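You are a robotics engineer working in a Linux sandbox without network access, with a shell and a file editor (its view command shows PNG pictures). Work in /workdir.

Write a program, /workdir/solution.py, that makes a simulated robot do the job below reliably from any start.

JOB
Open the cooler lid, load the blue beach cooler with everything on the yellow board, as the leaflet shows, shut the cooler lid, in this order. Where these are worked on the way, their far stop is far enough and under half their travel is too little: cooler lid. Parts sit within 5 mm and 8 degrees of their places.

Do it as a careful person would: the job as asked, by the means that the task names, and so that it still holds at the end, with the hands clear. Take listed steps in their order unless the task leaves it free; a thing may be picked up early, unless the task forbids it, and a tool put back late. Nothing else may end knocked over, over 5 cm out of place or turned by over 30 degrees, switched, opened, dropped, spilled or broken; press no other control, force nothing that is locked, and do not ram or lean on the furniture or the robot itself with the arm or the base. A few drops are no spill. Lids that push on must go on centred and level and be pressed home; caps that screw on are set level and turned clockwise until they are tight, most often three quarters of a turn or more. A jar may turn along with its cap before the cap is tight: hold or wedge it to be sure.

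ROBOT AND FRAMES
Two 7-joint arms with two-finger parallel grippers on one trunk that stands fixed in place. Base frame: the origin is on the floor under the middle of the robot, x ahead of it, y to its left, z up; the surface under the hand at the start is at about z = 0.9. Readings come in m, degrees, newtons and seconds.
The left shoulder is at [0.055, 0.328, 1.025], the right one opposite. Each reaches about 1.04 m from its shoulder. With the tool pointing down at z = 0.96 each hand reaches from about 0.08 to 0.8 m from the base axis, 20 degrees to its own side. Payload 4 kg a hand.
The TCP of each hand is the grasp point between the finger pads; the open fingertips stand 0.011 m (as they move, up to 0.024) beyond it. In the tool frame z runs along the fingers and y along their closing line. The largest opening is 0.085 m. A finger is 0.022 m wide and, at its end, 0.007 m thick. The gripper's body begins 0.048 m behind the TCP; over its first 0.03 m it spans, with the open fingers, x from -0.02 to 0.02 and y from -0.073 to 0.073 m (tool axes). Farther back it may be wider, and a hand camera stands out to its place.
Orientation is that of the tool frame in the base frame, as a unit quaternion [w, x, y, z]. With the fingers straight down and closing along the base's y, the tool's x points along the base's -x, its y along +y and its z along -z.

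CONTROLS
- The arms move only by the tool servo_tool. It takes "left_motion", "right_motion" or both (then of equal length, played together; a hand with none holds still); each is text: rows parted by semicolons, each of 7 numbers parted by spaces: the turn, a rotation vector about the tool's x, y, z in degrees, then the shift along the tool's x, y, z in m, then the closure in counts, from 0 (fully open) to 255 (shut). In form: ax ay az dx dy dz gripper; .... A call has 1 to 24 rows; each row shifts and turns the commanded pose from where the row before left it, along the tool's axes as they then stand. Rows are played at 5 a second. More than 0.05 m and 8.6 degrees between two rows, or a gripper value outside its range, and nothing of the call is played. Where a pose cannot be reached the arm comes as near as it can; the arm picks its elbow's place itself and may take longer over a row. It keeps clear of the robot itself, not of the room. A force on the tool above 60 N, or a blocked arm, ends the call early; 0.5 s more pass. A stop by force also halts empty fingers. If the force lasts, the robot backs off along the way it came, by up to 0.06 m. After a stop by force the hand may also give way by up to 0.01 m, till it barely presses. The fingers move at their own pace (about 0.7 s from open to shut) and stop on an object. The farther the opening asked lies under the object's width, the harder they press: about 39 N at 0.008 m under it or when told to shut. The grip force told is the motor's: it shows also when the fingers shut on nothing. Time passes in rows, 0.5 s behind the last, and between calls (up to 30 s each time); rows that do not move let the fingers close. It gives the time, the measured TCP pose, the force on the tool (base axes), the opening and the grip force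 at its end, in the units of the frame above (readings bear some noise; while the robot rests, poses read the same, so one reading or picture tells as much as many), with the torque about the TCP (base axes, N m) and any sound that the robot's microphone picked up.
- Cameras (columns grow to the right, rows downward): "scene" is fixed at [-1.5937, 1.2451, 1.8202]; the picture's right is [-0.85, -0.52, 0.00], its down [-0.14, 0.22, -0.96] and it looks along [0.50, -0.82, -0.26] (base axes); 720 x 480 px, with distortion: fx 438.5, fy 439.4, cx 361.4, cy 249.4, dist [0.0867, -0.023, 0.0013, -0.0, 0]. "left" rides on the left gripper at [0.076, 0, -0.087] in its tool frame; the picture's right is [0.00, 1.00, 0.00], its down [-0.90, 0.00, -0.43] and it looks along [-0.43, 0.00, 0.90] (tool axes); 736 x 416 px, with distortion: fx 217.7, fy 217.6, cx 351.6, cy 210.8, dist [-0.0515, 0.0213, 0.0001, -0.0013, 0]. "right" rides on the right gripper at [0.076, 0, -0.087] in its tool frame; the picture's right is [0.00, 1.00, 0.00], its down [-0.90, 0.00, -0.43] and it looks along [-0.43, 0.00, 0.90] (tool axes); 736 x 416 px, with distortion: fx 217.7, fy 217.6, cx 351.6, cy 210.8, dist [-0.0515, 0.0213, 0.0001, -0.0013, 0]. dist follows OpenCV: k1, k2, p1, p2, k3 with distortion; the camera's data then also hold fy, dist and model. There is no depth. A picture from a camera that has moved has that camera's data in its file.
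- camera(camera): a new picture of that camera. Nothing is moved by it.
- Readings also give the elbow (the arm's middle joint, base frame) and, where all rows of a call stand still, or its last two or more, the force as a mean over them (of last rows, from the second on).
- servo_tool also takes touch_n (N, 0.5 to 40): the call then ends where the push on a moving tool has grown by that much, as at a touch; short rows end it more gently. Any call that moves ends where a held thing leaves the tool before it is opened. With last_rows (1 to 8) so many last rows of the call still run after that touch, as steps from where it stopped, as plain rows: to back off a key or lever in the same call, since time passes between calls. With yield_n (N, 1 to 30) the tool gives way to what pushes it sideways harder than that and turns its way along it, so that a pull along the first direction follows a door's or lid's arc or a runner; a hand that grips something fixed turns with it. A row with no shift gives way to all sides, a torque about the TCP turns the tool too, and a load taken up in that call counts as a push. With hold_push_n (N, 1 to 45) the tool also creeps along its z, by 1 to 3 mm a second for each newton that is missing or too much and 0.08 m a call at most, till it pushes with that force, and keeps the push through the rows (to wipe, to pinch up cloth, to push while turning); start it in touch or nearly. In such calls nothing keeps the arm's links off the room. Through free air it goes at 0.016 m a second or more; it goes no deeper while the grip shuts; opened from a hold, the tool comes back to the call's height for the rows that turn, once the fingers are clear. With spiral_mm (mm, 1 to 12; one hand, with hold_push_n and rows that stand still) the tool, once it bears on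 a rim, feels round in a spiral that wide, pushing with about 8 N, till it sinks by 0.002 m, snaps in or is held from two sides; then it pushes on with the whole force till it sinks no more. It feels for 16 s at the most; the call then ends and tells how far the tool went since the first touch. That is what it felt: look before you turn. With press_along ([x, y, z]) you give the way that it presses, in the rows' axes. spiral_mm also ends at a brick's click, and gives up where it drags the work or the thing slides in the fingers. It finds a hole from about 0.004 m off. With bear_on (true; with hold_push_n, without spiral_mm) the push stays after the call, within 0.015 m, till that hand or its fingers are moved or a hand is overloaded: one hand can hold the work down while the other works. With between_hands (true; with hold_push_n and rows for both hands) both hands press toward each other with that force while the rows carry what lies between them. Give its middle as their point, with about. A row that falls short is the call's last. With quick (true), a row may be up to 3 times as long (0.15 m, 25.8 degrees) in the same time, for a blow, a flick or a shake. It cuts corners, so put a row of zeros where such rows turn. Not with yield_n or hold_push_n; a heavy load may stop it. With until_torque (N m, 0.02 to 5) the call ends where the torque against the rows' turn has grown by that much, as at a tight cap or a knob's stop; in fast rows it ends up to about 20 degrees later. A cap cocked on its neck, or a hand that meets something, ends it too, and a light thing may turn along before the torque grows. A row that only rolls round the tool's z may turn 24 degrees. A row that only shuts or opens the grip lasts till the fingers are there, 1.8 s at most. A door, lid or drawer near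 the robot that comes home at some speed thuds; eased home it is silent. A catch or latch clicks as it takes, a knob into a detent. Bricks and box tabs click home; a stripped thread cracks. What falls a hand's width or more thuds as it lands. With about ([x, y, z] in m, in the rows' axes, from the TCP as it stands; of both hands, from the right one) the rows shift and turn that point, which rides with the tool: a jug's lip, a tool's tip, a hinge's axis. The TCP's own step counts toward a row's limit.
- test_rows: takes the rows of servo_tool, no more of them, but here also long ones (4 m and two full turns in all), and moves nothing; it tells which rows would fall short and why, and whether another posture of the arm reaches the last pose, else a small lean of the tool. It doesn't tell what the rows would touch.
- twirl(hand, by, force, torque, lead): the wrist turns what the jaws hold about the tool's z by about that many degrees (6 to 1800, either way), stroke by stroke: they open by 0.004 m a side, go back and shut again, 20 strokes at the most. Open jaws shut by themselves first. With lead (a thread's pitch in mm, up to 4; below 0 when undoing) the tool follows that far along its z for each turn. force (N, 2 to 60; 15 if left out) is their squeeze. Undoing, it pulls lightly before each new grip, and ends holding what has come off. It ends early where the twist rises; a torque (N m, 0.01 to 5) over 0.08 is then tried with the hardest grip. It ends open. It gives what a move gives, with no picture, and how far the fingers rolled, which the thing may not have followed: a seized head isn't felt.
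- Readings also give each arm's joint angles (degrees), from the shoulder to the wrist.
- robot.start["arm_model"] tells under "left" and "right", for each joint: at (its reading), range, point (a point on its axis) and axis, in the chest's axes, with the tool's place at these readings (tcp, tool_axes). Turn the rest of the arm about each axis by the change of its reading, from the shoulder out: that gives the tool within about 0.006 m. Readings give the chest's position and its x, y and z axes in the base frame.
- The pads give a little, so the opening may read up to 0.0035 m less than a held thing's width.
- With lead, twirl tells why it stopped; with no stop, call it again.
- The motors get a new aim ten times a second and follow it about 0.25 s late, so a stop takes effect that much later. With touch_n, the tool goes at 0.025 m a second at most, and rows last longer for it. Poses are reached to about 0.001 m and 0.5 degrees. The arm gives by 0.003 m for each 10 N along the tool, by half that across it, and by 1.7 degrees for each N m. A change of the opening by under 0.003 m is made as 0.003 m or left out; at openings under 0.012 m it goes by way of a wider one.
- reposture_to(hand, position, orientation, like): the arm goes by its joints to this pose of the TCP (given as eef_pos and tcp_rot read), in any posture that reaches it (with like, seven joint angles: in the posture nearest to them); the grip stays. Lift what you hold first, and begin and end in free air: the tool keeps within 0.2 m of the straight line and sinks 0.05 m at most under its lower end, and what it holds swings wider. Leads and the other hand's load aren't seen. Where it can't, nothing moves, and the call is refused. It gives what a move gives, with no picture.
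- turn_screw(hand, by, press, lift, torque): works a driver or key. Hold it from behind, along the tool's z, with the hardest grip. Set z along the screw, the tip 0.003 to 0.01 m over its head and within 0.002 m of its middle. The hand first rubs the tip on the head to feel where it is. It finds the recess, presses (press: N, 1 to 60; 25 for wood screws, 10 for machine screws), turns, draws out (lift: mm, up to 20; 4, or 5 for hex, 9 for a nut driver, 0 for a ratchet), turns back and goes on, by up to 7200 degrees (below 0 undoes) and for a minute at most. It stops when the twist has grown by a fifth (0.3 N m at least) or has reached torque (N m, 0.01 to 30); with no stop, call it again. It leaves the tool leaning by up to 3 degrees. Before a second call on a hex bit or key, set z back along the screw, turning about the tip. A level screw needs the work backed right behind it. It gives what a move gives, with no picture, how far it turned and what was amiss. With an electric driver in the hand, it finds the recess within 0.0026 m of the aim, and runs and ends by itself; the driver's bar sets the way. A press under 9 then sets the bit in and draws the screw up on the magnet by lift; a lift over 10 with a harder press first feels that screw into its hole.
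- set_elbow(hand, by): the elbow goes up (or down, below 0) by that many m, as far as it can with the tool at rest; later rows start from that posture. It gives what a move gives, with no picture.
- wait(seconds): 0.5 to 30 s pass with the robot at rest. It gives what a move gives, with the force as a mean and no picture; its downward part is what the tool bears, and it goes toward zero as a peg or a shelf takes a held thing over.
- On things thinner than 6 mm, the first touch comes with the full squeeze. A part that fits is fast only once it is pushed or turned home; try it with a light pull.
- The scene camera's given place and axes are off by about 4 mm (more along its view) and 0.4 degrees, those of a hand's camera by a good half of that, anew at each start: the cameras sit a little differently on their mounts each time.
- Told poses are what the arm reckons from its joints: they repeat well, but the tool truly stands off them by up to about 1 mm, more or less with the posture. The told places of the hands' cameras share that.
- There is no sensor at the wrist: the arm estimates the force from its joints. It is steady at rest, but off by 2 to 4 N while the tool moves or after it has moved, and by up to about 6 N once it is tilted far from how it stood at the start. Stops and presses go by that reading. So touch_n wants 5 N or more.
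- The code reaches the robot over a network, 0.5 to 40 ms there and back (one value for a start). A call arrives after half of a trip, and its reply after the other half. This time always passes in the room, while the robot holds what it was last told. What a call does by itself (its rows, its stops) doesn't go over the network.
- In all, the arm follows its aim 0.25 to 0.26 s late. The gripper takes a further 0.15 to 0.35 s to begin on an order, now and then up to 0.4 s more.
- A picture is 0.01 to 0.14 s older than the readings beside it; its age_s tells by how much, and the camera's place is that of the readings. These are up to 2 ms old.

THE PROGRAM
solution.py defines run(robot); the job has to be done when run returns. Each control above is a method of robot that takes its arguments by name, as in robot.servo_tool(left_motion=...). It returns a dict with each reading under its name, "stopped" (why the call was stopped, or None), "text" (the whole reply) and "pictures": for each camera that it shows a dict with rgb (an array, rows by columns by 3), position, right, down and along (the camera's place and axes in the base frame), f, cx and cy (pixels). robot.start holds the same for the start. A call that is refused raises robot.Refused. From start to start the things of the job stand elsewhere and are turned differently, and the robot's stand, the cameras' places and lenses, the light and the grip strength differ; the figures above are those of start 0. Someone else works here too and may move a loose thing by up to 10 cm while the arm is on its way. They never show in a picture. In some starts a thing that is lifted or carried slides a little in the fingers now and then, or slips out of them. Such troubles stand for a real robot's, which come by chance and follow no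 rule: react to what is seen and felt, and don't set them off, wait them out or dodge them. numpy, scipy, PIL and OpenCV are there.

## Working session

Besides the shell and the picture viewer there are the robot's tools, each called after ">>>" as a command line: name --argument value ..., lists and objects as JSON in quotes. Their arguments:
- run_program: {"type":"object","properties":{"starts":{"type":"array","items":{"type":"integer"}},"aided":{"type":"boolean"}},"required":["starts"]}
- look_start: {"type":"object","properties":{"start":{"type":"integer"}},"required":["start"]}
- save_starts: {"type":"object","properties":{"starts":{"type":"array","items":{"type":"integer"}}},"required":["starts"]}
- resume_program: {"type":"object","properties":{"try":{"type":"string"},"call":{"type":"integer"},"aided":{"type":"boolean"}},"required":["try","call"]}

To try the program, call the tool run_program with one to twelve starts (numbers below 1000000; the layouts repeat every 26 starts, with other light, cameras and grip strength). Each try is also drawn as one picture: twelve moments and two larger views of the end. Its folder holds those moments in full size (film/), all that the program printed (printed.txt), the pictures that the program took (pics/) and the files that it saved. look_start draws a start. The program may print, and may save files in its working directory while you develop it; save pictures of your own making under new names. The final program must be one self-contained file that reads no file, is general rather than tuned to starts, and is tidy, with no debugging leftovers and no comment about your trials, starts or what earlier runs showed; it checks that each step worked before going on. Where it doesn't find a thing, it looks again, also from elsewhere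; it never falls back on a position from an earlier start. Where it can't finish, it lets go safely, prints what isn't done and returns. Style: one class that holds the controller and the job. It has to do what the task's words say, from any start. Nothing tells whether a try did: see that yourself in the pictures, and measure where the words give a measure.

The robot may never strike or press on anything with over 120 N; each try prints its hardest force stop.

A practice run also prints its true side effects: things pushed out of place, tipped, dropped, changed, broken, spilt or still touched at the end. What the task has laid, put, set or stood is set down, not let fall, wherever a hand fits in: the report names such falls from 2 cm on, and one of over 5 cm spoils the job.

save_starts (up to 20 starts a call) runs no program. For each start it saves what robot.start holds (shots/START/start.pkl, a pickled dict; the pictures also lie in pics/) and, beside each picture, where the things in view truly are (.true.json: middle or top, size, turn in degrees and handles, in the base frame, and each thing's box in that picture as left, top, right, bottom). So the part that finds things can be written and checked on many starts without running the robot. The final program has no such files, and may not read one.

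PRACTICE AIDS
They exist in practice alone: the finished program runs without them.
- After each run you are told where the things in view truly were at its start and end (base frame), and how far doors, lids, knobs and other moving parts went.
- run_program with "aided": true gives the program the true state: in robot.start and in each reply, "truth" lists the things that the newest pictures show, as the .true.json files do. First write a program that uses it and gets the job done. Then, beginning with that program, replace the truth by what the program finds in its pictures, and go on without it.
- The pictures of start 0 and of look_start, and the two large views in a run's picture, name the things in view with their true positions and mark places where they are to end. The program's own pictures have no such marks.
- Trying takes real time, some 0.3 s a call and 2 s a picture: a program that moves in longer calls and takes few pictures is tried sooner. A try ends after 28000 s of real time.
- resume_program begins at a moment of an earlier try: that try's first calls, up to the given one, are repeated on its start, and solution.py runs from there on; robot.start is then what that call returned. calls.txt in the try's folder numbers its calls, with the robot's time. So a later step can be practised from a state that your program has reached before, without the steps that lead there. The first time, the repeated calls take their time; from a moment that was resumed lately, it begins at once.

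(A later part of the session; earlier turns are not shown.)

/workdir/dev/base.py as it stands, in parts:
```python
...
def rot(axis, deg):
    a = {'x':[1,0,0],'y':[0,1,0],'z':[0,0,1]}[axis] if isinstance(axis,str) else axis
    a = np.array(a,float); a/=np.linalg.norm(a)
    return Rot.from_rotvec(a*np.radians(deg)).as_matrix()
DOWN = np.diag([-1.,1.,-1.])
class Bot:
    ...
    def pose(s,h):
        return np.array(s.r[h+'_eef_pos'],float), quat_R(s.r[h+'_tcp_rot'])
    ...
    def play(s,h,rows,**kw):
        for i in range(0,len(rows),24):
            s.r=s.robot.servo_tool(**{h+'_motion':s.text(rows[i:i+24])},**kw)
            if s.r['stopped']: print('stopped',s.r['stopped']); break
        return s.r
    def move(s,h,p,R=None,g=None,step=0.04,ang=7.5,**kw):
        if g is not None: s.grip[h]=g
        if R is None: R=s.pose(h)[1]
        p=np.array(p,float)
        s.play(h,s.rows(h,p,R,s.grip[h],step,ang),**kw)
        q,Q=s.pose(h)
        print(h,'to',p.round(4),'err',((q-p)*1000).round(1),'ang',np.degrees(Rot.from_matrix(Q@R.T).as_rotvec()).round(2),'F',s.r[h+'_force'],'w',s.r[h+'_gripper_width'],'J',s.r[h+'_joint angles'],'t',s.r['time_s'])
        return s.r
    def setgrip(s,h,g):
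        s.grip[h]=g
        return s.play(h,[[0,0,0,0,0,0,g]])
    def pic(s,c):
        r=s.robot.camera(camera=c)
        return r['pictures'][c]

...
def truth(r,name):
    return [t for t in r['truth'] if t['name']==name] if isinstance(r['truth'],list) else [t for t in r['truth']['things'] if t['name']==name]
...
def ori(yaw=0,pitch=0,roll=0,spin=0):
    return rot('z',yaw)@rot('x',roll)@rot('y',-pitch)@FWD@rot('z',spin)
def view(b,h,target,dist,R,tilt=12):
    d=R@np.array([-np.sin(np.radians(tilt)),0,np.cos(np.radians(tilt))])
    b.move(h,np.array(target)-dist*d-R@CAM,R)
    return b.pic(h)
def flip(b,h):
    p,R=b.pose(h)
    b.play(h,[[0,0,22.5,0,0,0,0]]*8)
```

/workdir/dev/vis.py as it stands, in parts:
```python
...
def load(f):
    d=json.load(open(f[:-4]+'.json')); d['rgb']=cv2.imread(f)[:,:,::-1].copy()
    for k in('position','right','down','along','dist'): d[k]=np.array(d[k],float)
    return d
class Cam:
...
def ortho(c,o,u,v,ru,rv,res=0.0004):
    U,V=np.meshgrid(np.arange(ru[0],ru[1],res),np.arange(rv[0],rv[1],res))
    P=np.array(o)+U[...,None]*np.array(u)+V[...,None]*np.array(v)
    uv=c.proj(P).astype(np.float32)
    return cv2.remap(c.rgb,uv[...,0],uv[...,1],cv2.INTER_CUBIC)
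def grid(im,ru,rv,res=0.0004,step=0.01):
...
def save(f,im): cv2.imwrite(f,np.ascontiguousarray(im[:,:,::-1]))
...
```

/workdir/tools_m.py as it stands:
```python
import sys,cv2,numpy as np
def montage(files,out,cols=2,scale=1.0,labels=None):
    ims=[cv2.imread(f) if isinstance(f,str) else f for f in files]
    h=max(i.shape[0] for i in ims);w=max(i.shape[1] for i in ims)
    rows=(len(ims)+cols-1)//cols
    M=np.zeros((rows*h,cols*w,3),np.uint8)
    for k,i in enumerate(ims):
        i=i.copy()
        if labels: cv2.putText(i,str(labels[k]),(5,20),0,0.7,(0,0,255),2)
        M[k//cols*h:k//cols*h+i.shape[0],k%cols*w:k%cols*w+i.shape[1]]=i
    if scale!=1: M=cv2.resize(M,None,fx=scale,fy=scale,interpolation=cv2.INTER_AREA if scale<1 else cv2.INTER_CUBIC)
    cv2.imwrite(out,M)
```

View /workdir/v/m.png

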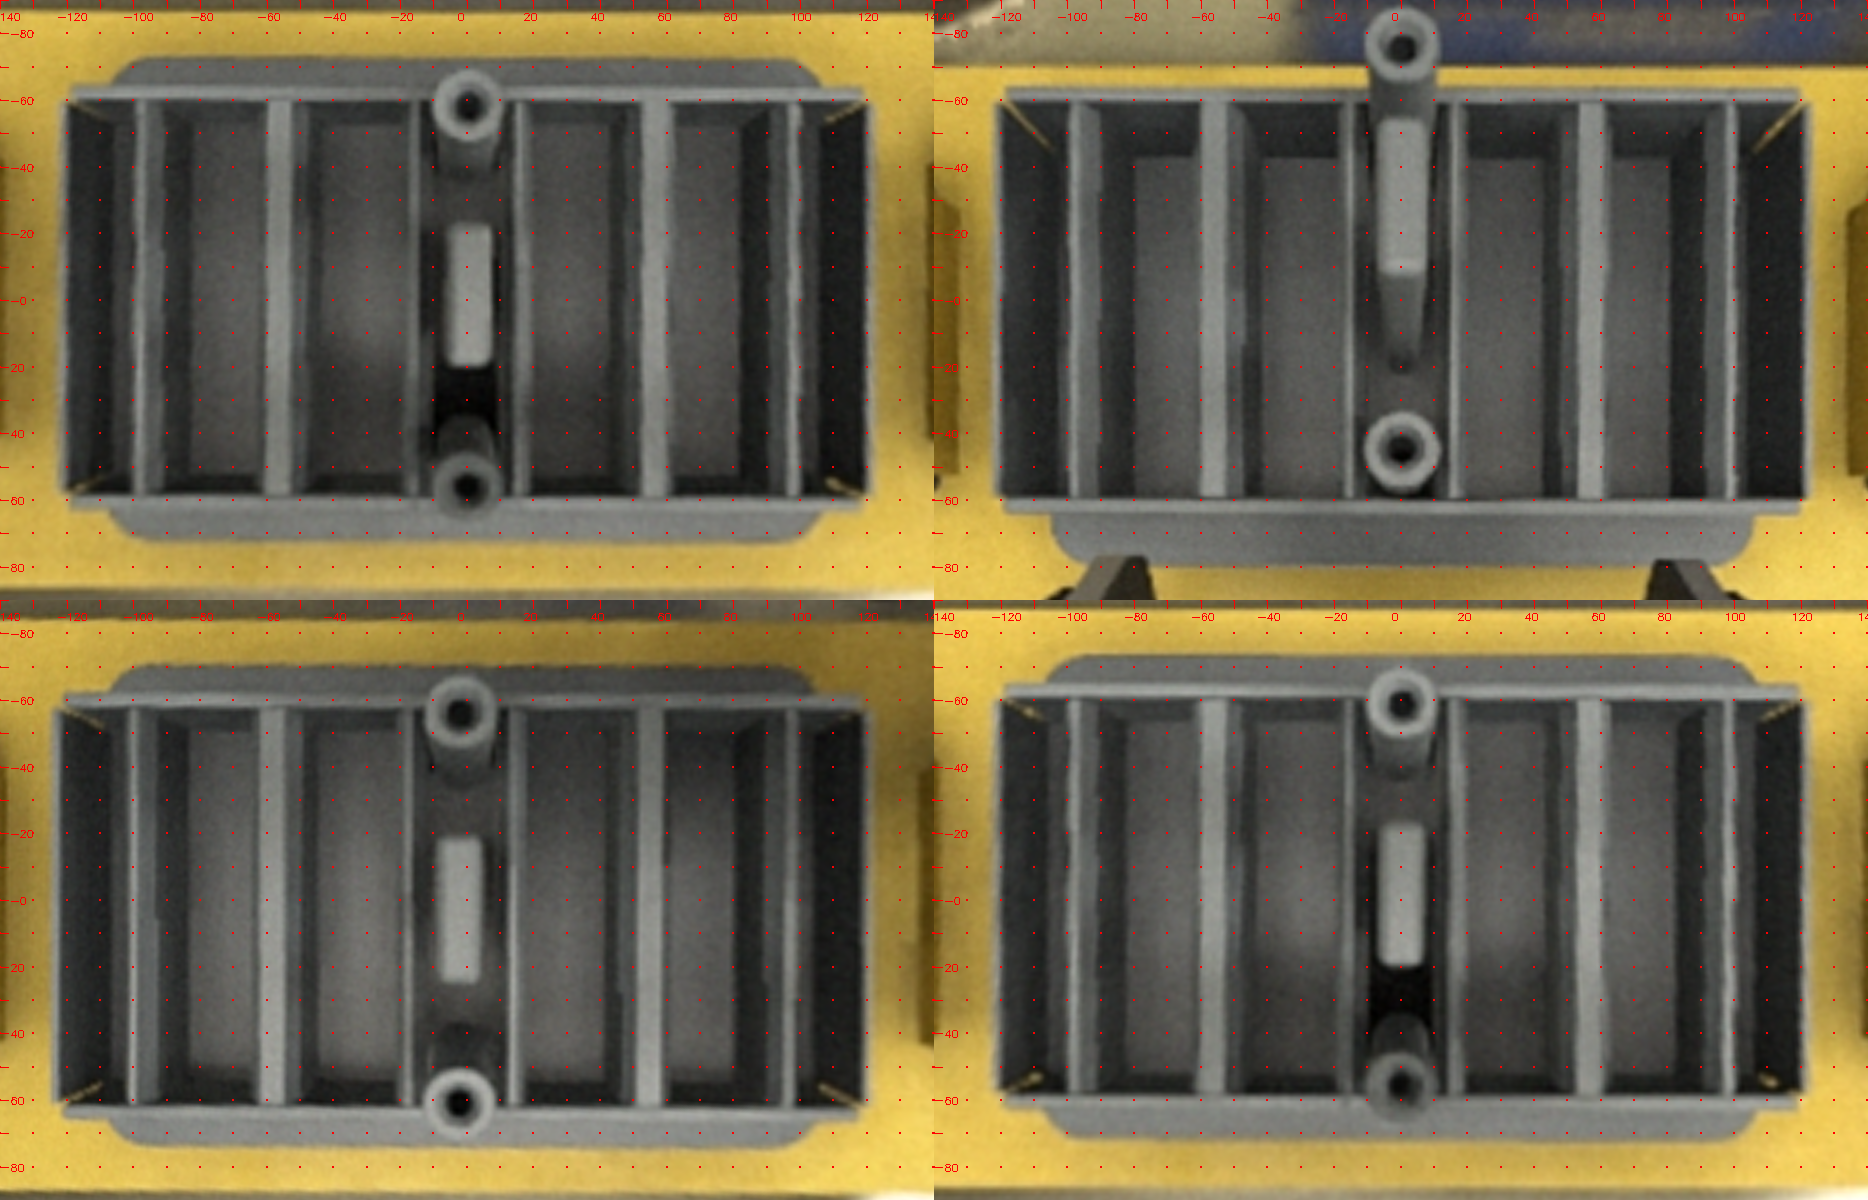

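```bash
cd /workdir && cat > dev/m2.py <<'E'
exec(open('dev/vis.py').read())
ims=[]
for k in (30,33,35):
    c=Cam(load(f'runs/006_start1/pics/{k:03d}_right.png'))
    ru,rv=(-0.16,0.16),(0.06,0.16)
    ims.append(grid(ortho(c,[0.605,-0.205,1.083],[0,-1,0],[-1,0,0],ru,rv,0.0004),ru,rv,0.0004))
c=Cam(load(f'runs/006_start1/pics/030_right.png'));ru,rv=(-0.16,0.16),(-0.2,0.0)
a=grid(ortho(c,[0.501,-0.205,0.9],[0,-1,0],[0,0,-1],ru,rv,0.0004),ru,rv,0.0004)
c=Cam(load(f'runs/006_start1/pics/014_right.png'));ru,rv=(-0.16,0.16),(-0.11,-0.01)
b=grid(ortho(c,[0.337,0.055,0.912],[1,0,0],[0,0,-1],ru,rv,0.0004),ru,rv,0.0004)
save('v/m.png',np.hstack([np.vstack(ims)[:750],np.vstack([a,b])[:750]]))
E
python3 dev/m2.py
```

```text
(no output)
```

View /workdir/v/m.png

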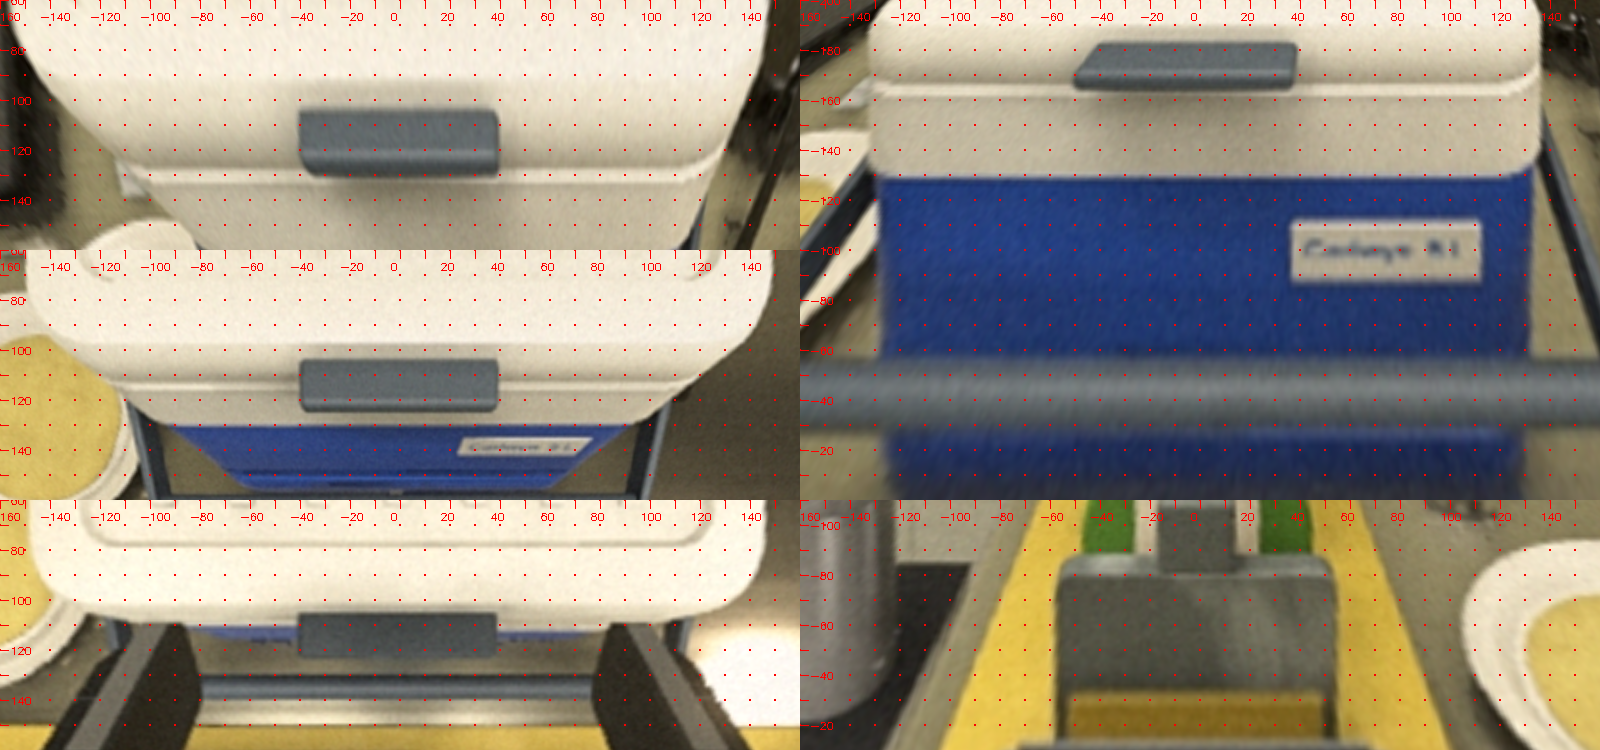

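```bash
cd /workdir && cat >> dev/base.py <<'E'
def path(b,h,poses,g=None,step=0.04,ang=7.5,**kw):
    if g is not None: b.grip[h]=g
    rows=[];cur=b.pose(h)
    for p,R in poses:
        rows+=b.rows(h,np.array(p,float),R,b.grip[h],step,ang,start=cur);cur=(np.array(p,float),R)
    b.play(h,rows,**kw)
    q,Q=b.pose(h);p,R=cur
    print(h,'path',p.round(4),'err',((q-p)*1000).round(1),'ang',np.degrees(Rot.from_matrix(Q@R.T).as_rotvec()).round(2),'F',b.r[h+'_force'],'T',b.r[h+'_wrist_torque'],'w',b.r[h+'_gripper_width'],b.r[h+'_finger_force'],'J',b.r[h+'_joint angles'],'t',b.r['time_s'],[l for l in b.r['text'].split('\n') if 'sound' in l or 'reach' in l or 'heard' in l])
def pic2(b,h):
    b.r=b.robot.wait(seconds=0.5)
    r=b.robot.camera(camera=h);b.tr=r
    return r['pictures'][h]
E
cat > dev/e1.py <<'E'
def run(robot):
    b=Bot(robot)
    h='right'
    c=np.array(truth(robot.start,'beach cooler')[0]['centre'])
    b.move(h,[0.36,-0.335,1.16],DOWN)
    flip(b,h)
    P=np.array([c[0]+0.107,c[1],1.066]);G=np.array([c[0]-0.123,c[1],1.079])
    def at(a): return P+rot('y',a)@(G-P),ori(0,52-a*0.08)
    p,R=at(0)
    path(b,h,[(p-0.05*R[:,2],R)])
    pic2(b,h)
    path(b,h,[(p,R)],step=0.01)
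    pic2(b,h)
    for g in (12,22,30):
        b.setgrip(h,g);print(g,b.r['right_gripper_width'],b.r['right_finger_force'],b.r['right_force'])
    for a in range(0,106,15):
        path(b,h,[at(min(a+k,107)) for k in (3,6,9,12,15)])
        pic2(b,h);print([t['now'] for t in truth(b.tr,'cooler lid')])
    b.setgrip(h,0)
    p,R=b.pose(h)
    path(b,h,[(p-0.06*R[:,2],R)])
    pic2(b,h);print([t['now'] for t in truth(b.tr,'cooler lid')])
    c[2]=1.0
    view(b,h,c,0.28,ori(0,40))
    view(b,h,c,0.24,ori(0,25))
    view(b,h,c+[0,0.05,0],0.24,ori(20,25))
    view(b,h,c+[0,-0.05,0],0.24,ori(-20,25))
    view(b,h,c,0.26,ori(0,55))
    view(b,h,c+[0.03,0,0],0.2,ori(0,15))
    b.pic('scene')
E
cat dev/base.py dev/e1.py > solution.py
```

```text
(no output)
```

>>> run_program --starts '[1]' --aided true

```text
start 1: the program ran to its end; ended at 51 s after 52 calls; force stops 0; side effects: tortilla was pushed out of place; picture: runs/007_start1/film.png
truly, at the start (base frame, m): cooler lid middle [0.603, -0.205, 1.078], turned to -0.0 degrees (shut 0.0, open 108.0); cooler insert middle [0.337, -0.118, 0.973], turned -90.0 degrees; warming stone middle [0.337, 0.062, 0.965], turned -90.0 degrees; warming stone middle [0.336, -0.298, 0.965], turned -90.0 degrees; yellow tortilla pack middle [0.336, -0.373, 0.965], turned -90.0 degrees; blue tortilla pack middle [0.338, 0.217, 0.965], turned -90.0 degrees; red tortilla pack middle [0.336, -0.453, 0.965], turned -90.0 degrees; green tortilla pack middle [0.338, 0.137, 0.965], turned -90.0 degrees; dial thermometer middle [0.426, -0.515, 0.928], turned -116.0 degrees; table marker middle [0.368, 0.264, 0.918], turned 95.0 degrees; cooler handle middle [0.507, -0.205, 1.0], turned to 112.0 degrees (shut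 112.0, open 0.0); dial middle [0.54, 0.34, 0.948], turned to 0.0 degrees (shut 0.0, open 355.0); kitchen timer middle [0.54, 0.34, 0.917], turned -100.0 degrees; beach cooler middle [0.605, -0.205, 0.982], turned -90.0 degrees; yellow parts board middle [0.337, -0.118, 0.922], turned -90.0 degrees; press lever middle [0.659, -0.459, 0.939], turned to 183.0 degrees (shut 0.0, open 183.0)
truly, at the end (base frame, m): cooler lid middle [0.838, -0.207, 1.167], turned to 108.0 degrees (shut 0.0, open 108.0); cooler insert middle [0.337, -0.118, 0.973], turned -90.0 degrees; warming stone middle [0.337, 0.062, 0.965], turned -90.0 degrees; warming stone middle [0.336, -0.298, 0.965], turned -90.0 degrees; yellow tortilla pack middle [0.336, -0.373, 0.965], turned -90.0 degrees; blue tortilla pack middle [0.338, 0.217, 0.965], turned -90.0 degrees; red tortilla pack middle [0.336, -0.453, 0.965], turned -90.0 degrees; green tortilla pack middle [0.338, 0.137, 0.965], turned -90.0 degrees; dial thermometer middle [0.426, -0.515, 0.928], turned -116.0 degrees; table marker middle [0.368, 0.264, 0.918], turned 95.0 degrees; cooler handle middle [0.588, -0.207, 1.001], turned to 112.0 degrees (shut 112.0, open 0.0); beach cooler middle [0.686, -0.206, 0.984], turned -90.0 degrees; tortilla middle [0.685, -0.171, 0.92], its own corners [[0.626, -0.205, 0.92], [0.72, -0.233, 0.92], [0.747, -0.136, 0.92], [0.651, -0.11, 0.921]], 100% lying open; tortilla middle [0.688, -0.236, 0.921], its own corners [[0.66, -0.3, 0.919], [0.754, -0.265, 0.92], [0.724, -0.177, 0.922], [0.62, -0.217, 0.922]], 100% lying open; dial middle [0.54, 0.34, 0.948], turned to 0.0 degrees (shut 0.0, open 355.0); kitchen timer middle [0.54, 0.34, 0.917], turned -100.0 degrees
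truly, parts that move: cooler lid turns from 0 (shut) to 108 (open) degrees: -0 at the start, -0 to 108 on the way, 108 at the end; cooler handle turns from 112 (shut) to 0 (open) degrees: 112 at the start, 112 to 112 on the way, 112 at the end; dial turns from 0 (shut) to 355 (open) degrees: 0 at the start, 0 to 0 on the way, 0 at the end; press lever turns from 0 (shut) to 183 (open) degrees: 183 at the start, 183 to 183 on the way, 183 at the end
] ang [-0.1   0.06  0.21] F [2.1, -0.3, 0.3] T [-0.52, 0.44, -0.18] w 0.0801 17.4 J [-8.0, -8.0, -30.6, 105.6, 23.6, 37.3, -37.1] t 17.4 []
[31.5]
right path [ 0.5586 -0.205   1.2378] err [ 0.8 -0.4 -1.1] ang [-0.06 -0.01 -0.15] F [2.8, -0.1, -2.9] T [-0.6, 0.42, 0.08] w 0.0801 17.7 J [-7.0, -2.0, -30.1, 92.2, 23.2, 46.2, -33.2] t 19.9 []
[47.5]
right path [ 0.6083 -0.205   1.2717] err [-0.5  0.   1.7] ang [ 0.15  0.02 -0.06] F [1.5, -0.5, -3.4] T [-0.66, 0.53, 0.18] w 0.0801 17.7 J [-5.0, 5.9, -29.9, 77.6, 24.7, 54.8, -30.2] t 23.2 []
[64.5]
right path [ 0.665  -0.205   1.2915] err [ 0.1  0.8 -1.2] ang [ 0.47 -0.05  0.07] F [1.4, 0.5, -4.9] T [-0.01, 0.73, 0.01] w 0.0801 18.4 J [-1.9, 15.2, -29.1, 63.2, 26.9, 61.3, -27.4] t 25.8 []
[78.9]
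right path [ 0.725 -0.205  1.296] err [0.  0.2 0.5] ang [-0.36  0.24 -0.03] F [-0.2, 0.2, -2.9] T [0.62, 0.76, 0.22] w 0.0801 18.5 J [3.0, 25.8, -27.5, 45.6, 30.2, 69.6, -23.4] t 28.3 []
[84.1]
right path [ 0.7841 -0.205   1.2848] err [-2.5 -0.8  7.6] ang [0.11 0.42 0.04] F [-0.9, -0.1, 5.3] T [0.36, 0.78, 0.33] w 0.0801 18.3 J [7.7, 38.2, -25.8, 23.1, 31.2, 78.9, -16.8] t 30.8 []
[87.8]
right path [ 0.7917 -0.205   1.2821] err [-2.3 -0.3 10.3] ang [ 0.26 -1.08 -0.02] F [0.2, 0.5, 13.8] T [0.38, 0.56, 0.33] w 0.0801 18.1 J [7.7, 38.4, -25.6, 23.5, 31.4, 77.1, -17.1] t 33.3 []
[89.6]
right path [ 0.7467 -0.2052  1.3354] err [  5.7   0.2 -17.8] ang [-0.15  1.49  0.06] F [0.4, 0.0, 1.6] T [0.09, 0.4, 0.14] w 0.0851 0.0 J [9.2, 34.3, -21.4, 24.4, 27.7, 81.2, -16.6] t 38.7 []
[108.0]
right to [ 0.4713 -0.205   1.1317] err [-0.1 -0.4 -0.1] ang [-0.15  0.12  0.07] F [1.2, -1.0, -0.2] w 0.0851 J [0.9, -8.4, -24.4, 110.7, 19.8, 42.1, -36.8] t 42.3
right to [ 0.5189 -0.205   1.1229] err [ 0.1 -0.1  0.7] ang [0.09 0.04 0.14] F [0.9, 0.1, 1.2] w 0.0851 J [1.2, 6.3, -21.8, 91.3, 13.3, 60.0, -26.6] t 43.2
right to [ 0.5241 -0.1844  1.1229] err [-1.3  0.4  0. ] ang [ 0.12 -0.2  -0.16] F [1.2, 0.0, 0.3] w 0.0851 J [-4.2, 6.9, -23.4, 91.0, 2.5, 57.5, 0.4] t 45.1
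right to [ 0.5241 -0.2256  1.1229] err [-0.1  0.1  0.6] ang [-0.23  0.05 -0.23] F [1.1, 0.1, 2.7] w 0.0851 J [7.9, 9.4, -18.9, 87.8, 22.9, 67.2, -52.2] t 46.8
right to [ 0.4554 -0.205   1.078 ] err [ 0.2 -0.4 -0.3] ang [0.04 0.08 0.41] F [-0.3, -0.7, 1.4] w 0.0851 J [-10.5, -11.6, -41.1, 133.9, 72.7, 19.8, -96.1] t 48.8
right to [ 0.5736 -0.205   1.096 ] err [ 0.2 -0.3 -0.4] ang [ 0.03  0.07 -0.23] F [1.5, -1.0, -0.7] w 0.0851 J [4.4, 20.3, -17.3, 75.3, 11.6, 71.4, -22.5] t 51.2
```

```bash
cd /workdir && head -14 runs/007_start1/printed.txt; python3 -c "
from tools_m import *
import glob
fs=sorted(glob.glob('runs/007_start1/pics/*right.png'))[1:];print(fs)
montage([cv2.imread(f)[:,110:600] for f in fs[:12]],'v/m.png',4,0.9,[f[-13:-10] for f in fs])
montage([cv2.imread(f)[:330,110:600] for f in fs[11:]],'v/m2.png',3,1.25,[f[-13:-10] for f in fs[11:]])
"
```

```text
right to [ 0.36  -0.335  1.16 ] err [0.  0.3 0.2] ang [-0.23  0.    0.23] F [1.2, -1.2, 0.5] w 0.0851 J [101.6, -26.5, 65.7, 88.9, 24.7, 101.6, 147.1] t 1.2
right path [ 0.4426 -0.205   1.1098] err [-0.7  1.6  0.4] ang [0.41 0.05 0.2 ] F [-2.0, -0.4, 1.4] T [0.19, 0.05, 0.09] w 0.0851 0.1 J [-8.7, -17.3, -35.7, 127.5, 34.3, 23.4, -56.5] t 6.5 []
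right path [ 0.482 -0.205  1.079] err [-0.3 -0.3  0.2] ang [-0.05  0.05  0.1 ] F [0.1, 0.4, 1.5] T [0.05, 0.35, 0.11] w 0.0851 0.0 J [-32.5, -10.5, -56.2, 128.3, 52.6, 15.6, -73.0] t 9.2 []
12 0.0812 0.1 [0.2, 0.4, 1.5]
22 0.0801 18.0 [0.2, 2.0, 2.6]
30 0.0801 18.1 [-0.9, 1.1, 2.2]
right path [ 0.4932 -0.205   1.1381] err [ 0.1 -0.5 -1. ] ang [-0.26 -0.13  0.01] F [2.3, 0.7, -0.6] T [0.06, 0.56, 0.1] w 0.0801 17.7 J [-12.8, -10.5, -36.8, 118.0, 32.1, 27.1, -49.2] t 14.8 []
[15.7]
right path [ 0.5193 -0.205   1.1923] err [-0.1 -0.8 -0.3] ang [-0.1   0.06  0.21] F [2.1, -0.3, 0.3] T [-0.52, 0.44, -0.18] w 0.0801 17.4 J [-8.0, -8.0, -30.6, 105.6, 23.6, 37.3, -37.1] t 17.4 []
[31.5]
right path [ 0.5586 -0.205   1.2378] err [ 0.8 -0.4 -1.1] ang [-0.06 -0.01 -0.15] F [2.8, -0.1, -2.9] T [-0.6, 0.42, 0.08] w 0.0801 17.7 J [-7.0, -2.0, -30.1, 92.2, 23.2, 46.2, -33.2] t 19.9 []
[47.5]
right path [ 0.6083 -0.205   1.2717] err [-0.5  0.   1.7] ang [ 0.15  0.02 -0.06] F [1.5, -0.5, -3.4] T [-0.66, 0.53, 0.18] w 0.0801 17.7 J [-5.0, 5.9, -29.9, 77.6, 24.7, 54.8, -30.2] t 23.2 []
[64.5]
['runs/007_start1/pics/006_right.png', 'runs/007_start1/pics/009_right.png', 'runs/007_start1/pics/016_right.png', 'runs/007_start1/pics/020_right.png', 'runs/007_start1/pics/023_right.png', 'runs/007_start1/pics/027_right.png', 'runs/007_start1/pics/030_right.png', 'runs/007_start1/pics/034_right.png', 'runs/007_start1/pics/037_right.png', 'runs/007_start1/pics/041_right.png', 'runs/007_start1/pics/046_right.png', 'runs/007_start1/pics/048_right.png', 'runs/007_start1/pics/050_right.png', 'runs/007_start1/pics/053_right.png', 'runs/007_start1/pics/055_right.png', 'runs/007_start1/pics/057_right.png', 'runs/007_start1/pics/060_right.png']
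```

View /workdir/runs/007_start1/film.png

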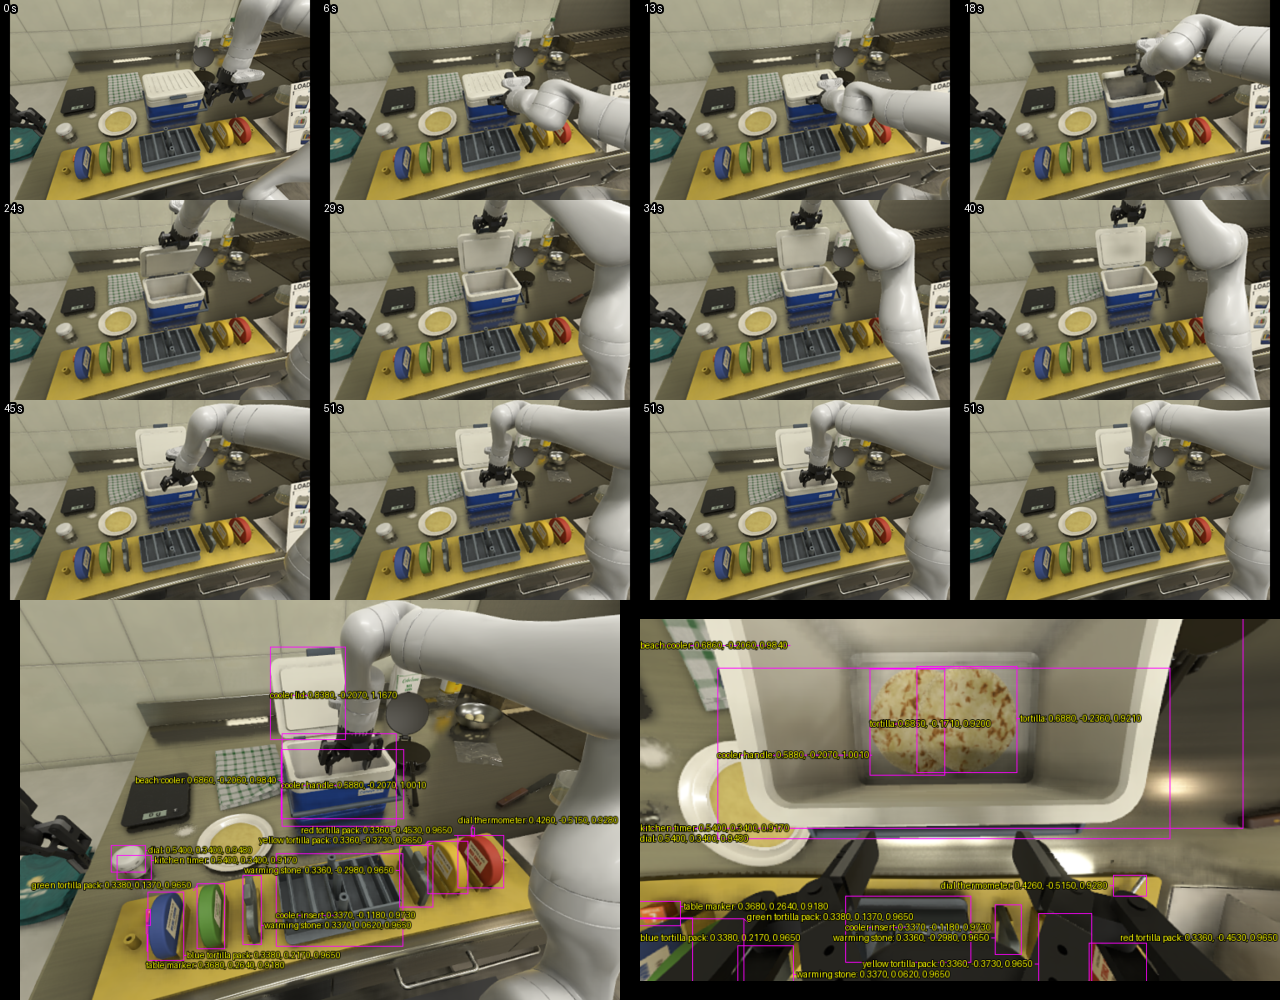

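View /workdir/v/m2.png

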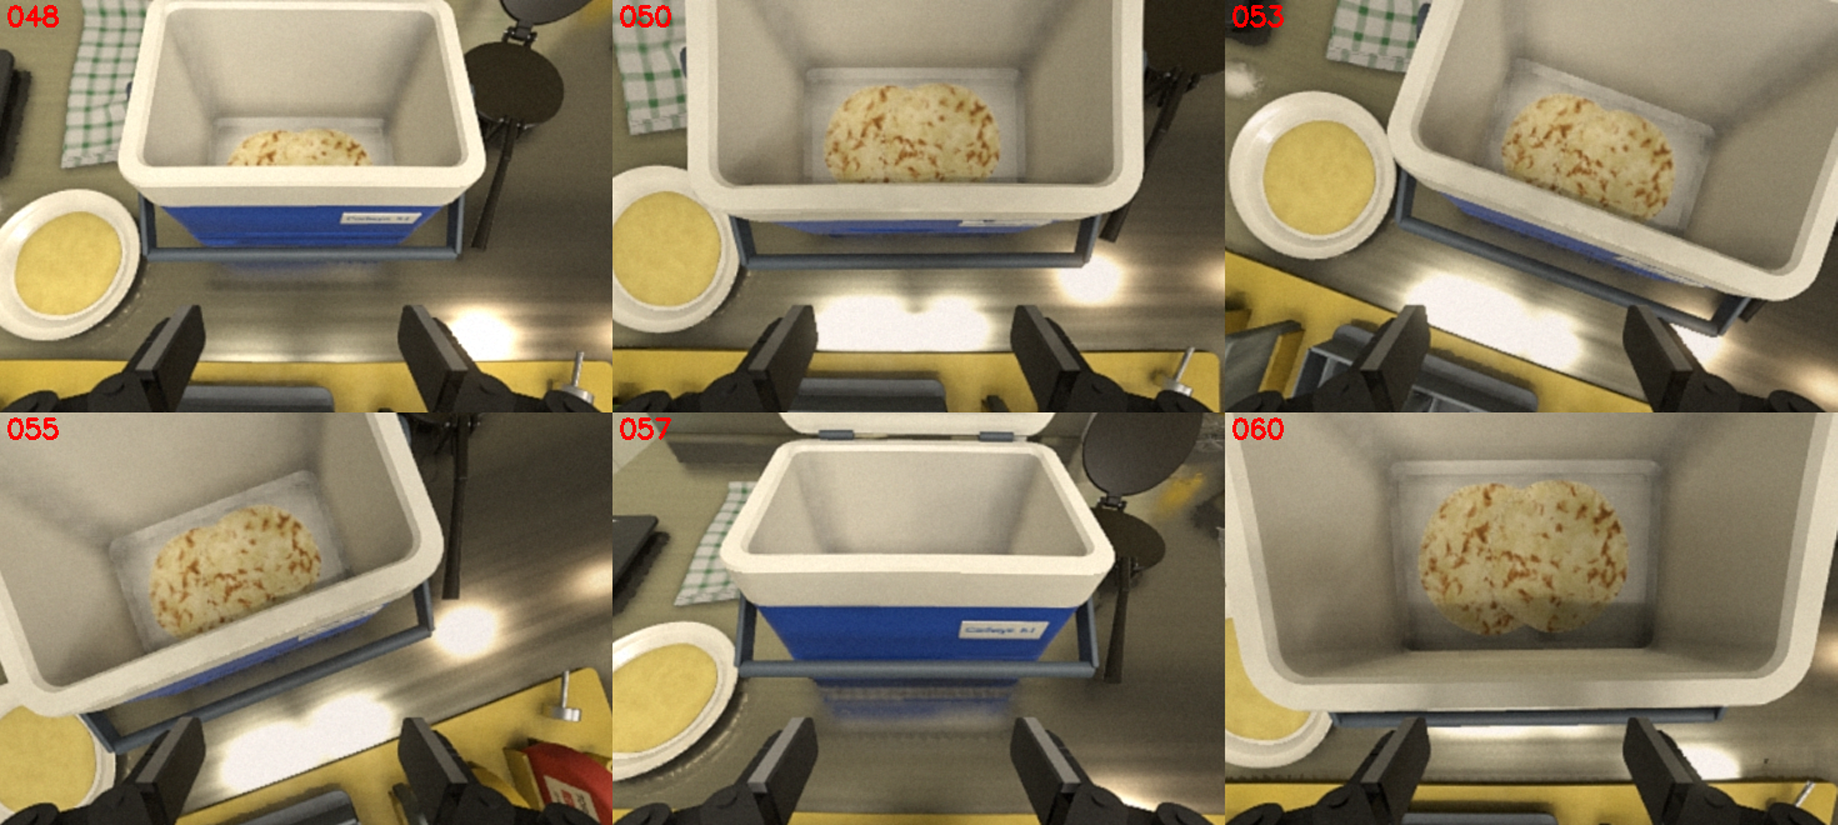

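```bash
cd /workdir && cat > dev/e1.py <<'E'
def run(robot):
    b=Bot(robot)
    h='right'
    c=np.array(truth(robot.start,'cooler lid')[0]['centre'])+[0.002,0,0]
    b.move(h,[0.36,-0.335,1.16],DOWN)
    flip(b,h)
    P=np.array([c[0]+0.107,c[1],1.066])
    def at(a,bias=1):
        R=ori(0,np.interp(a,[0,45,85,108],[52,72,72,56]))
        u=0.2245-bias*np.interp(a,[45,80],[0,0.0015])
        return P+rot('y',a)@np.array([-u,0,0.013])-0.0076*R[:,2],R
    def tell():
        pic2(b,h);print('   lid',[(t['now'],t['pivot']) for t in truth(b.tr,'cooler lid')],b.r['right_force'],b.r['right_wrist_torque'])
    p,R=at(0)
    path(b,h,[(p-0.04*R[:,2],R)])
    path(b,h,[(p,R)],step=0.01)
    b.setgrip(h,22)
    for a in range(0,106,15):
        path(b,h,[at(min(a+k,107)) for k in (3,6,9,12,15)])
        tell()
    b.setgrip(h,0);print(b.r['text'][-300:]);tell()
    for a0,a1 in ((108,92),(92,80),(80,65),(65,40),(40,15)):
        now=truth(b.tr,'cooler lid')[0]['now']
        if abs(now-a0)>3: 
            if now<5: break
            path(b,h,[at(a,0) for a in np.linspace(a0,now,6)]); a0=now
        b.setgrip(h,22)
        path(b,h,[at(a,0) for a in np.linspace(a0,a1,8)])
        b.setgrip(h,0);print(b.r['text'][-200:]);robot.wait(seconds=2);tell()
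E
cat dev/base.py dev/e1.py > solution.py
```

```text
(no output)
```

>>> run_program --starts '[1]' --aided true

```text
start 1: the program ran to its end; ended at 59 s after 51 calls; force stops 0; side effects: none; picture: runs/008_start1/film.png
truly, at the start (base frame, m): cooler lid middle [0.603, -0.205, 1.078], turned to -0.0 degrees (shut 0.0, open 108.0); cooler insert middle [0.337, -0.118, 0.973], turned -90.0 degrees; warming stone middle [0.337, 0.062, 0.965], turned -90.0 degrees; warming stone middle [0.336, -0.298, 0.965], turned -90.0 degrees; yellow tortilla pack middle [0.336, -0.373, 0.965], turned -90.0 degrees; blue tortilla pack middle [0.338, 0.217, 0.965], turned -90.0 degrees; red tortilla pack middle [0.336, -0.453, 0.965], turned -90.0 degrees; green tortilla pack middle [0.338, 0.137, 0.965], turned -90.0 degrees; dial thermometer middle [0.426, -0.515, 0.928], turned -116.0 degrees; table marker middle [0.368, 0.264, 0.918], turned 95.0 degrees; cooler handle middle [0.507, -0.205, 1.0], turned to 112.0 degrees (shut 112.0, open 0.0); dial middle [0.54, 0.34, 0.948], turned to 0.0 degrees (shut 0.0, open 355.0); kitchen timer middle [0.54, 0.34, 0.917], turned -100.0 degrees; beach cooler middle [0.605, -0.205, 0.982], turned -90.0 degrees; yellow parts board middle [0.337, -0.118, 0.922], turned -90.0 degrees; press lever middle [0.659, -0.459, 0.939], turned to 183.0 degrees (shut 0.0, open 183.0)
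truly, at the end (base frame, m): cooler lid middle [0.604, -0.205, 1.078], turned to -0.0 degrees (shut 0.0, open 108.0); cooler insert middle [0.337, -0.118, 0.973], turned -90.0 degrees; warming stone middle [0.337, 0.062, 0.965], turned -90.0 degrees; warming stone middle [0.336, -0.298, 0.965], turned -90.0 degrees; yellow tortilla pack middle [0.336, -0.373, 0.965], turned -90.0 degrees; blue tortilla pack middle [0.338, 0.217, 0.965], turned -90.0 degrees; red tortilla pack middle [0.336, -0.453, 0.965], turned -90.0 degrees; green tortilla pack middle [0.338, 0.137, 0.965], turned -90.0 degrees; dial thermometer middle [0.426, -0.515, 0.928], turned -116.0 degrees; table marker middle [0.368, 0.264, 0.918], turned 95.0 degrees; dial middle [0.54, 0.34, 0.948], turned to 0.0 degrees (shut 0.0, open 355.0); kitchen timer middle [0.54, 0.34, 0.917], turned -100.0 degrees; cooler handle middle [0.508, -0.205, 1.0], turned to 112.0 degrees (shut 112.0, open 0.0); beach cooler middle [0.605, -0.205, 0.982], turned -90.0 degrees; tortilla middle [0.565, 0.1, 0.906], its own corners [[0.618, 0.055, 0.906], [0.61, 0.153, 0.906], [0.511, 0.145, 0.906], [0.52, 0.046, 0.906]], 100% lying open; white plate middle [0.565, 0.1, 0.91], turned -90.0 degrees
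truly, parts that move: cooler lid turns from 0 (shut) to 108 (open) degrees: -0 at the start, -0 to 108 on the way, -0 at the end; cooler handle turns from 112 (shut) to 0 (open) degrees: 112 at the start, 112 to 112 on the way, 112 at the end; dial turns from 0 (shut) to 355 (open) degrees: 0 at the start, 0 to 0 on the way, 0 at the end; press lever turns from 0 (shut) to 183 (open) degrees: 183 at the start, 183 to 183 on the way, 183 at the end
.205   1.2821] err [ 0.3 -0.2  0. ] ang [-0.1  -0.07 -0.06] F [2.9, 1.7, 4.4] T [-0.57, 0.67, 0.03] w 0.0801 17.9 J [-16.9, 35.4, -70.3, 60.9, 74.1, 59.6, -47.6] t 26.4 []
   lid [(105.0, [0.714, -0.207, 1.067])] [3.1, 1.6, 4.2] [-0.53, 0.65, 0.02]
right path [ 0.7833 -0.205   1.2796] err [-0.2  0.   0.1] ang [-0.1   0.23 -0.05] F [2.3, 4.2, 5.4] T [-0.52, 0.61, -0.38] w 0.0801 17.7 J [-14.9, 36.9, -70.0, 57.1, 73.2, 61.9, -44.6] t 29.0 []
   lid [(106.7, [0.714, -0.207, 1.066])] [2.4, 4.0, 5.5] [-0.5, 0.61, -0.3]
ight_joint angles: [-14.8, 36.9, -69.9, 57.1, 73.1, 62.0, -44.6]
right_elbow: [0.2969, -0.4032, 1.3651]
right joints allow a turn about the tool's z of: [140.0, -220.0]
chest position: [0.0, 0.0001, 1.0248]
chest axes: [[1.0, 0.0, 0.0], [0.0, 1.0, 0.0], [0.0, 0.0, 1.0]]
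head pan, tilt: [-12.7, 43.3]
   lid [(108.0, [0.714, -0.207, 1.066])] [0.2, 0.8, 0.7] [0.04, 0.18, 0.0]
right path [ 0.7258 -0.205   1.2929] err [ 1.3 -1.3 -1.5] ang [ 0.38 -0.03 -0.16] F [1.2, -1.8, 0.4] T [0.36, 0.64, 0.34] w 0.0801 17.5 J [-27.3, 25.1, -70.4, 81.0, 81.0, 46.1, -66.6] t 35.9 []
08]
right joints allow a turn about the tool's z of: [110.0, -240.0]
chest position: [0.0, 0.0001, 1.0248]
chest axes: [[1.0, 0.0, 0.0], [0.0, 1.0, 0.0], [0.0, 0.0, 1.0]]
head pan, tilt: [-12.7, 43.3]
   lid [(108.0, [0.716, -0.207, 1.066])] [1.5, -0.9, 0.9] [0.22, 0.33, 0.25]
right path [ 0.7874 -0.205   1.2797] err [ 0.1  0.3 -0.5] ang [-0.21 -0.05  0.15] F [1.1, -0.3, 0.6] T [0.16, 0.27, 0.07] w 0.0851 0.0 J [-14.0, 37.1, -68.6, 55.6, 71.9, 61.8, -43.1] t 42.2 []
right path [ 0.6786 -0.205   1.2917] err [ 0.   0.2 -0.5] ang [0.51 0.14 0.08] F [0.9, -0.5, -0.1] T [0.57, 0.47, 0.28] w 0.0801 17.3 J [-35.7, 15.6, -71.6, 93.7, 86.1, 37.4, -80.6] t 45.7 []
432]
right joints allow a turn about the tool's z of: [90.0, -250.0]
chest position: [0.0, 0.0001, 1.0248]
chest axes: [[1.0, 0.0, 0.0], [0.0, 1.0, 0.0], [0.0, 0.0, 1.0]]
head pan, tilt: [-12.7, 43.3]
   lid [(81.0, [0.714, -0.206, 1.066])] [0.3, 0.0, 1.9] [0.23, 0.43, 0.11]
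right path [ 0.6217 -0.205   1.2773] err [ 0.1 -0.2  0.7] ang [ 0.09 -0.27  0.07] F [2.9, -0.2, 1.3] T [0.48, 0.28, 0.02] w 0.0801 17.7 J [-51.1, -0.1, -74.1, 103.5, 76.2, 22.3, -82.6] t 53.7 []
nts allow a turn about the tool's z of: [220.0, -260.0]
chest position: [0.0, 0.0001, 1.0248]
chest axes: [[1.0, 0.0, 0.0], [0.0, 1.0, 0.0], [0.0, 0.0, 1.0]]
head pan, tilt: [-12.7, 43.3]
heard: click
   lid [(-0.0, [0.712, -0.206, 1.066])] [2.4, 0.1, 1.2] [0.37, 0.38, 0.11]
```

```bash
cd /workdir && grep -E "lid|sound|hear|thud" runs/008*/printed.txt
```

```text
   lid [(14.8, [0.712, -0.205, 1.066])] [1.8, -2.2, 0.0] [-0.01, 0.38, 0.45]
   lid [(30.4, [0.711, -0.203, 1.066])] [1.3, -0.1, 0.8] [-0.71, 0.45, -0.09]
   lid [(45.4, [0.712, -0.202, 1.066])] [0.5, -1.4, 1.6] [-0.21, 0.55, 0.07]
   lid [(60.3, [0.712, -0.202, 1.066])] [-1.2, 1.0, 2.6] [-0.37, 0.24, -0.24]
   lid [(74.8, [0.714, -0.205, 1.066])] [-0.3, 3.3, 2.1] [-0.34, 0.16, -0.19]
   lid [(89.9, [0.714, -0.206, 1.066])] [-0.4, 3.6, 4.3] [-0.5, 0.59, -0.24]
   lid [(105.0, [0.714, -0.207, 1.067])] [3.1, 1.6, 4.2] [-0.53, 0.65, 0.02]
   lid [(106.7, [0.714, -0.207, 1.066])] [2.4, 4.0, 5.5] [-0.5, 0.61, -0.3]
   lid [(108.0, [0.714, -0.207, 1.066])] [0.2, 0.8, 0.7] [0.04, 0.18, 0.0]
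   lid [(108.0, [0.716, -0.207, 1.066])] [1.5, -0.9, 0.9] [0.22, 0.33, 0.25]
   lid [(81.0, [0.714, -0.206, 1.066])] [0.3, 0.0, 1.9] [0.23, 0.43, 0.11]
heard: click
   lid [(-0.0, [0.712, -0.206, 1.066])] [2.4, 0.1, 1.2] [0.37, 0.38, 0.11]
```

```bash
cd /workdir && cat > dev/m2.py <<'E'
exec(open('dev/vis.py').read())
ims=[]
for k,z in ((48,1.066),(57,1.066),(60,1.066),(60,0.917)):
    c=Cam(load(f'runs/007_start1/pics/{k:03d}_right.png'))
    ru,rv=(-0.16,0.16),(-0.125,0.125)
    ims.append(grid(ortho(c,[0.686,-0.206,z],[0,-1,0],[-1,0,0],ru,rv,0.0004),ru,rv,0.0004))
save('v/m.png',np.vstack([np.hstack(ims[:2]),np.hstack(ims[2:])]))
E
python3 dev/m2.py
```

```text
(no output)
```

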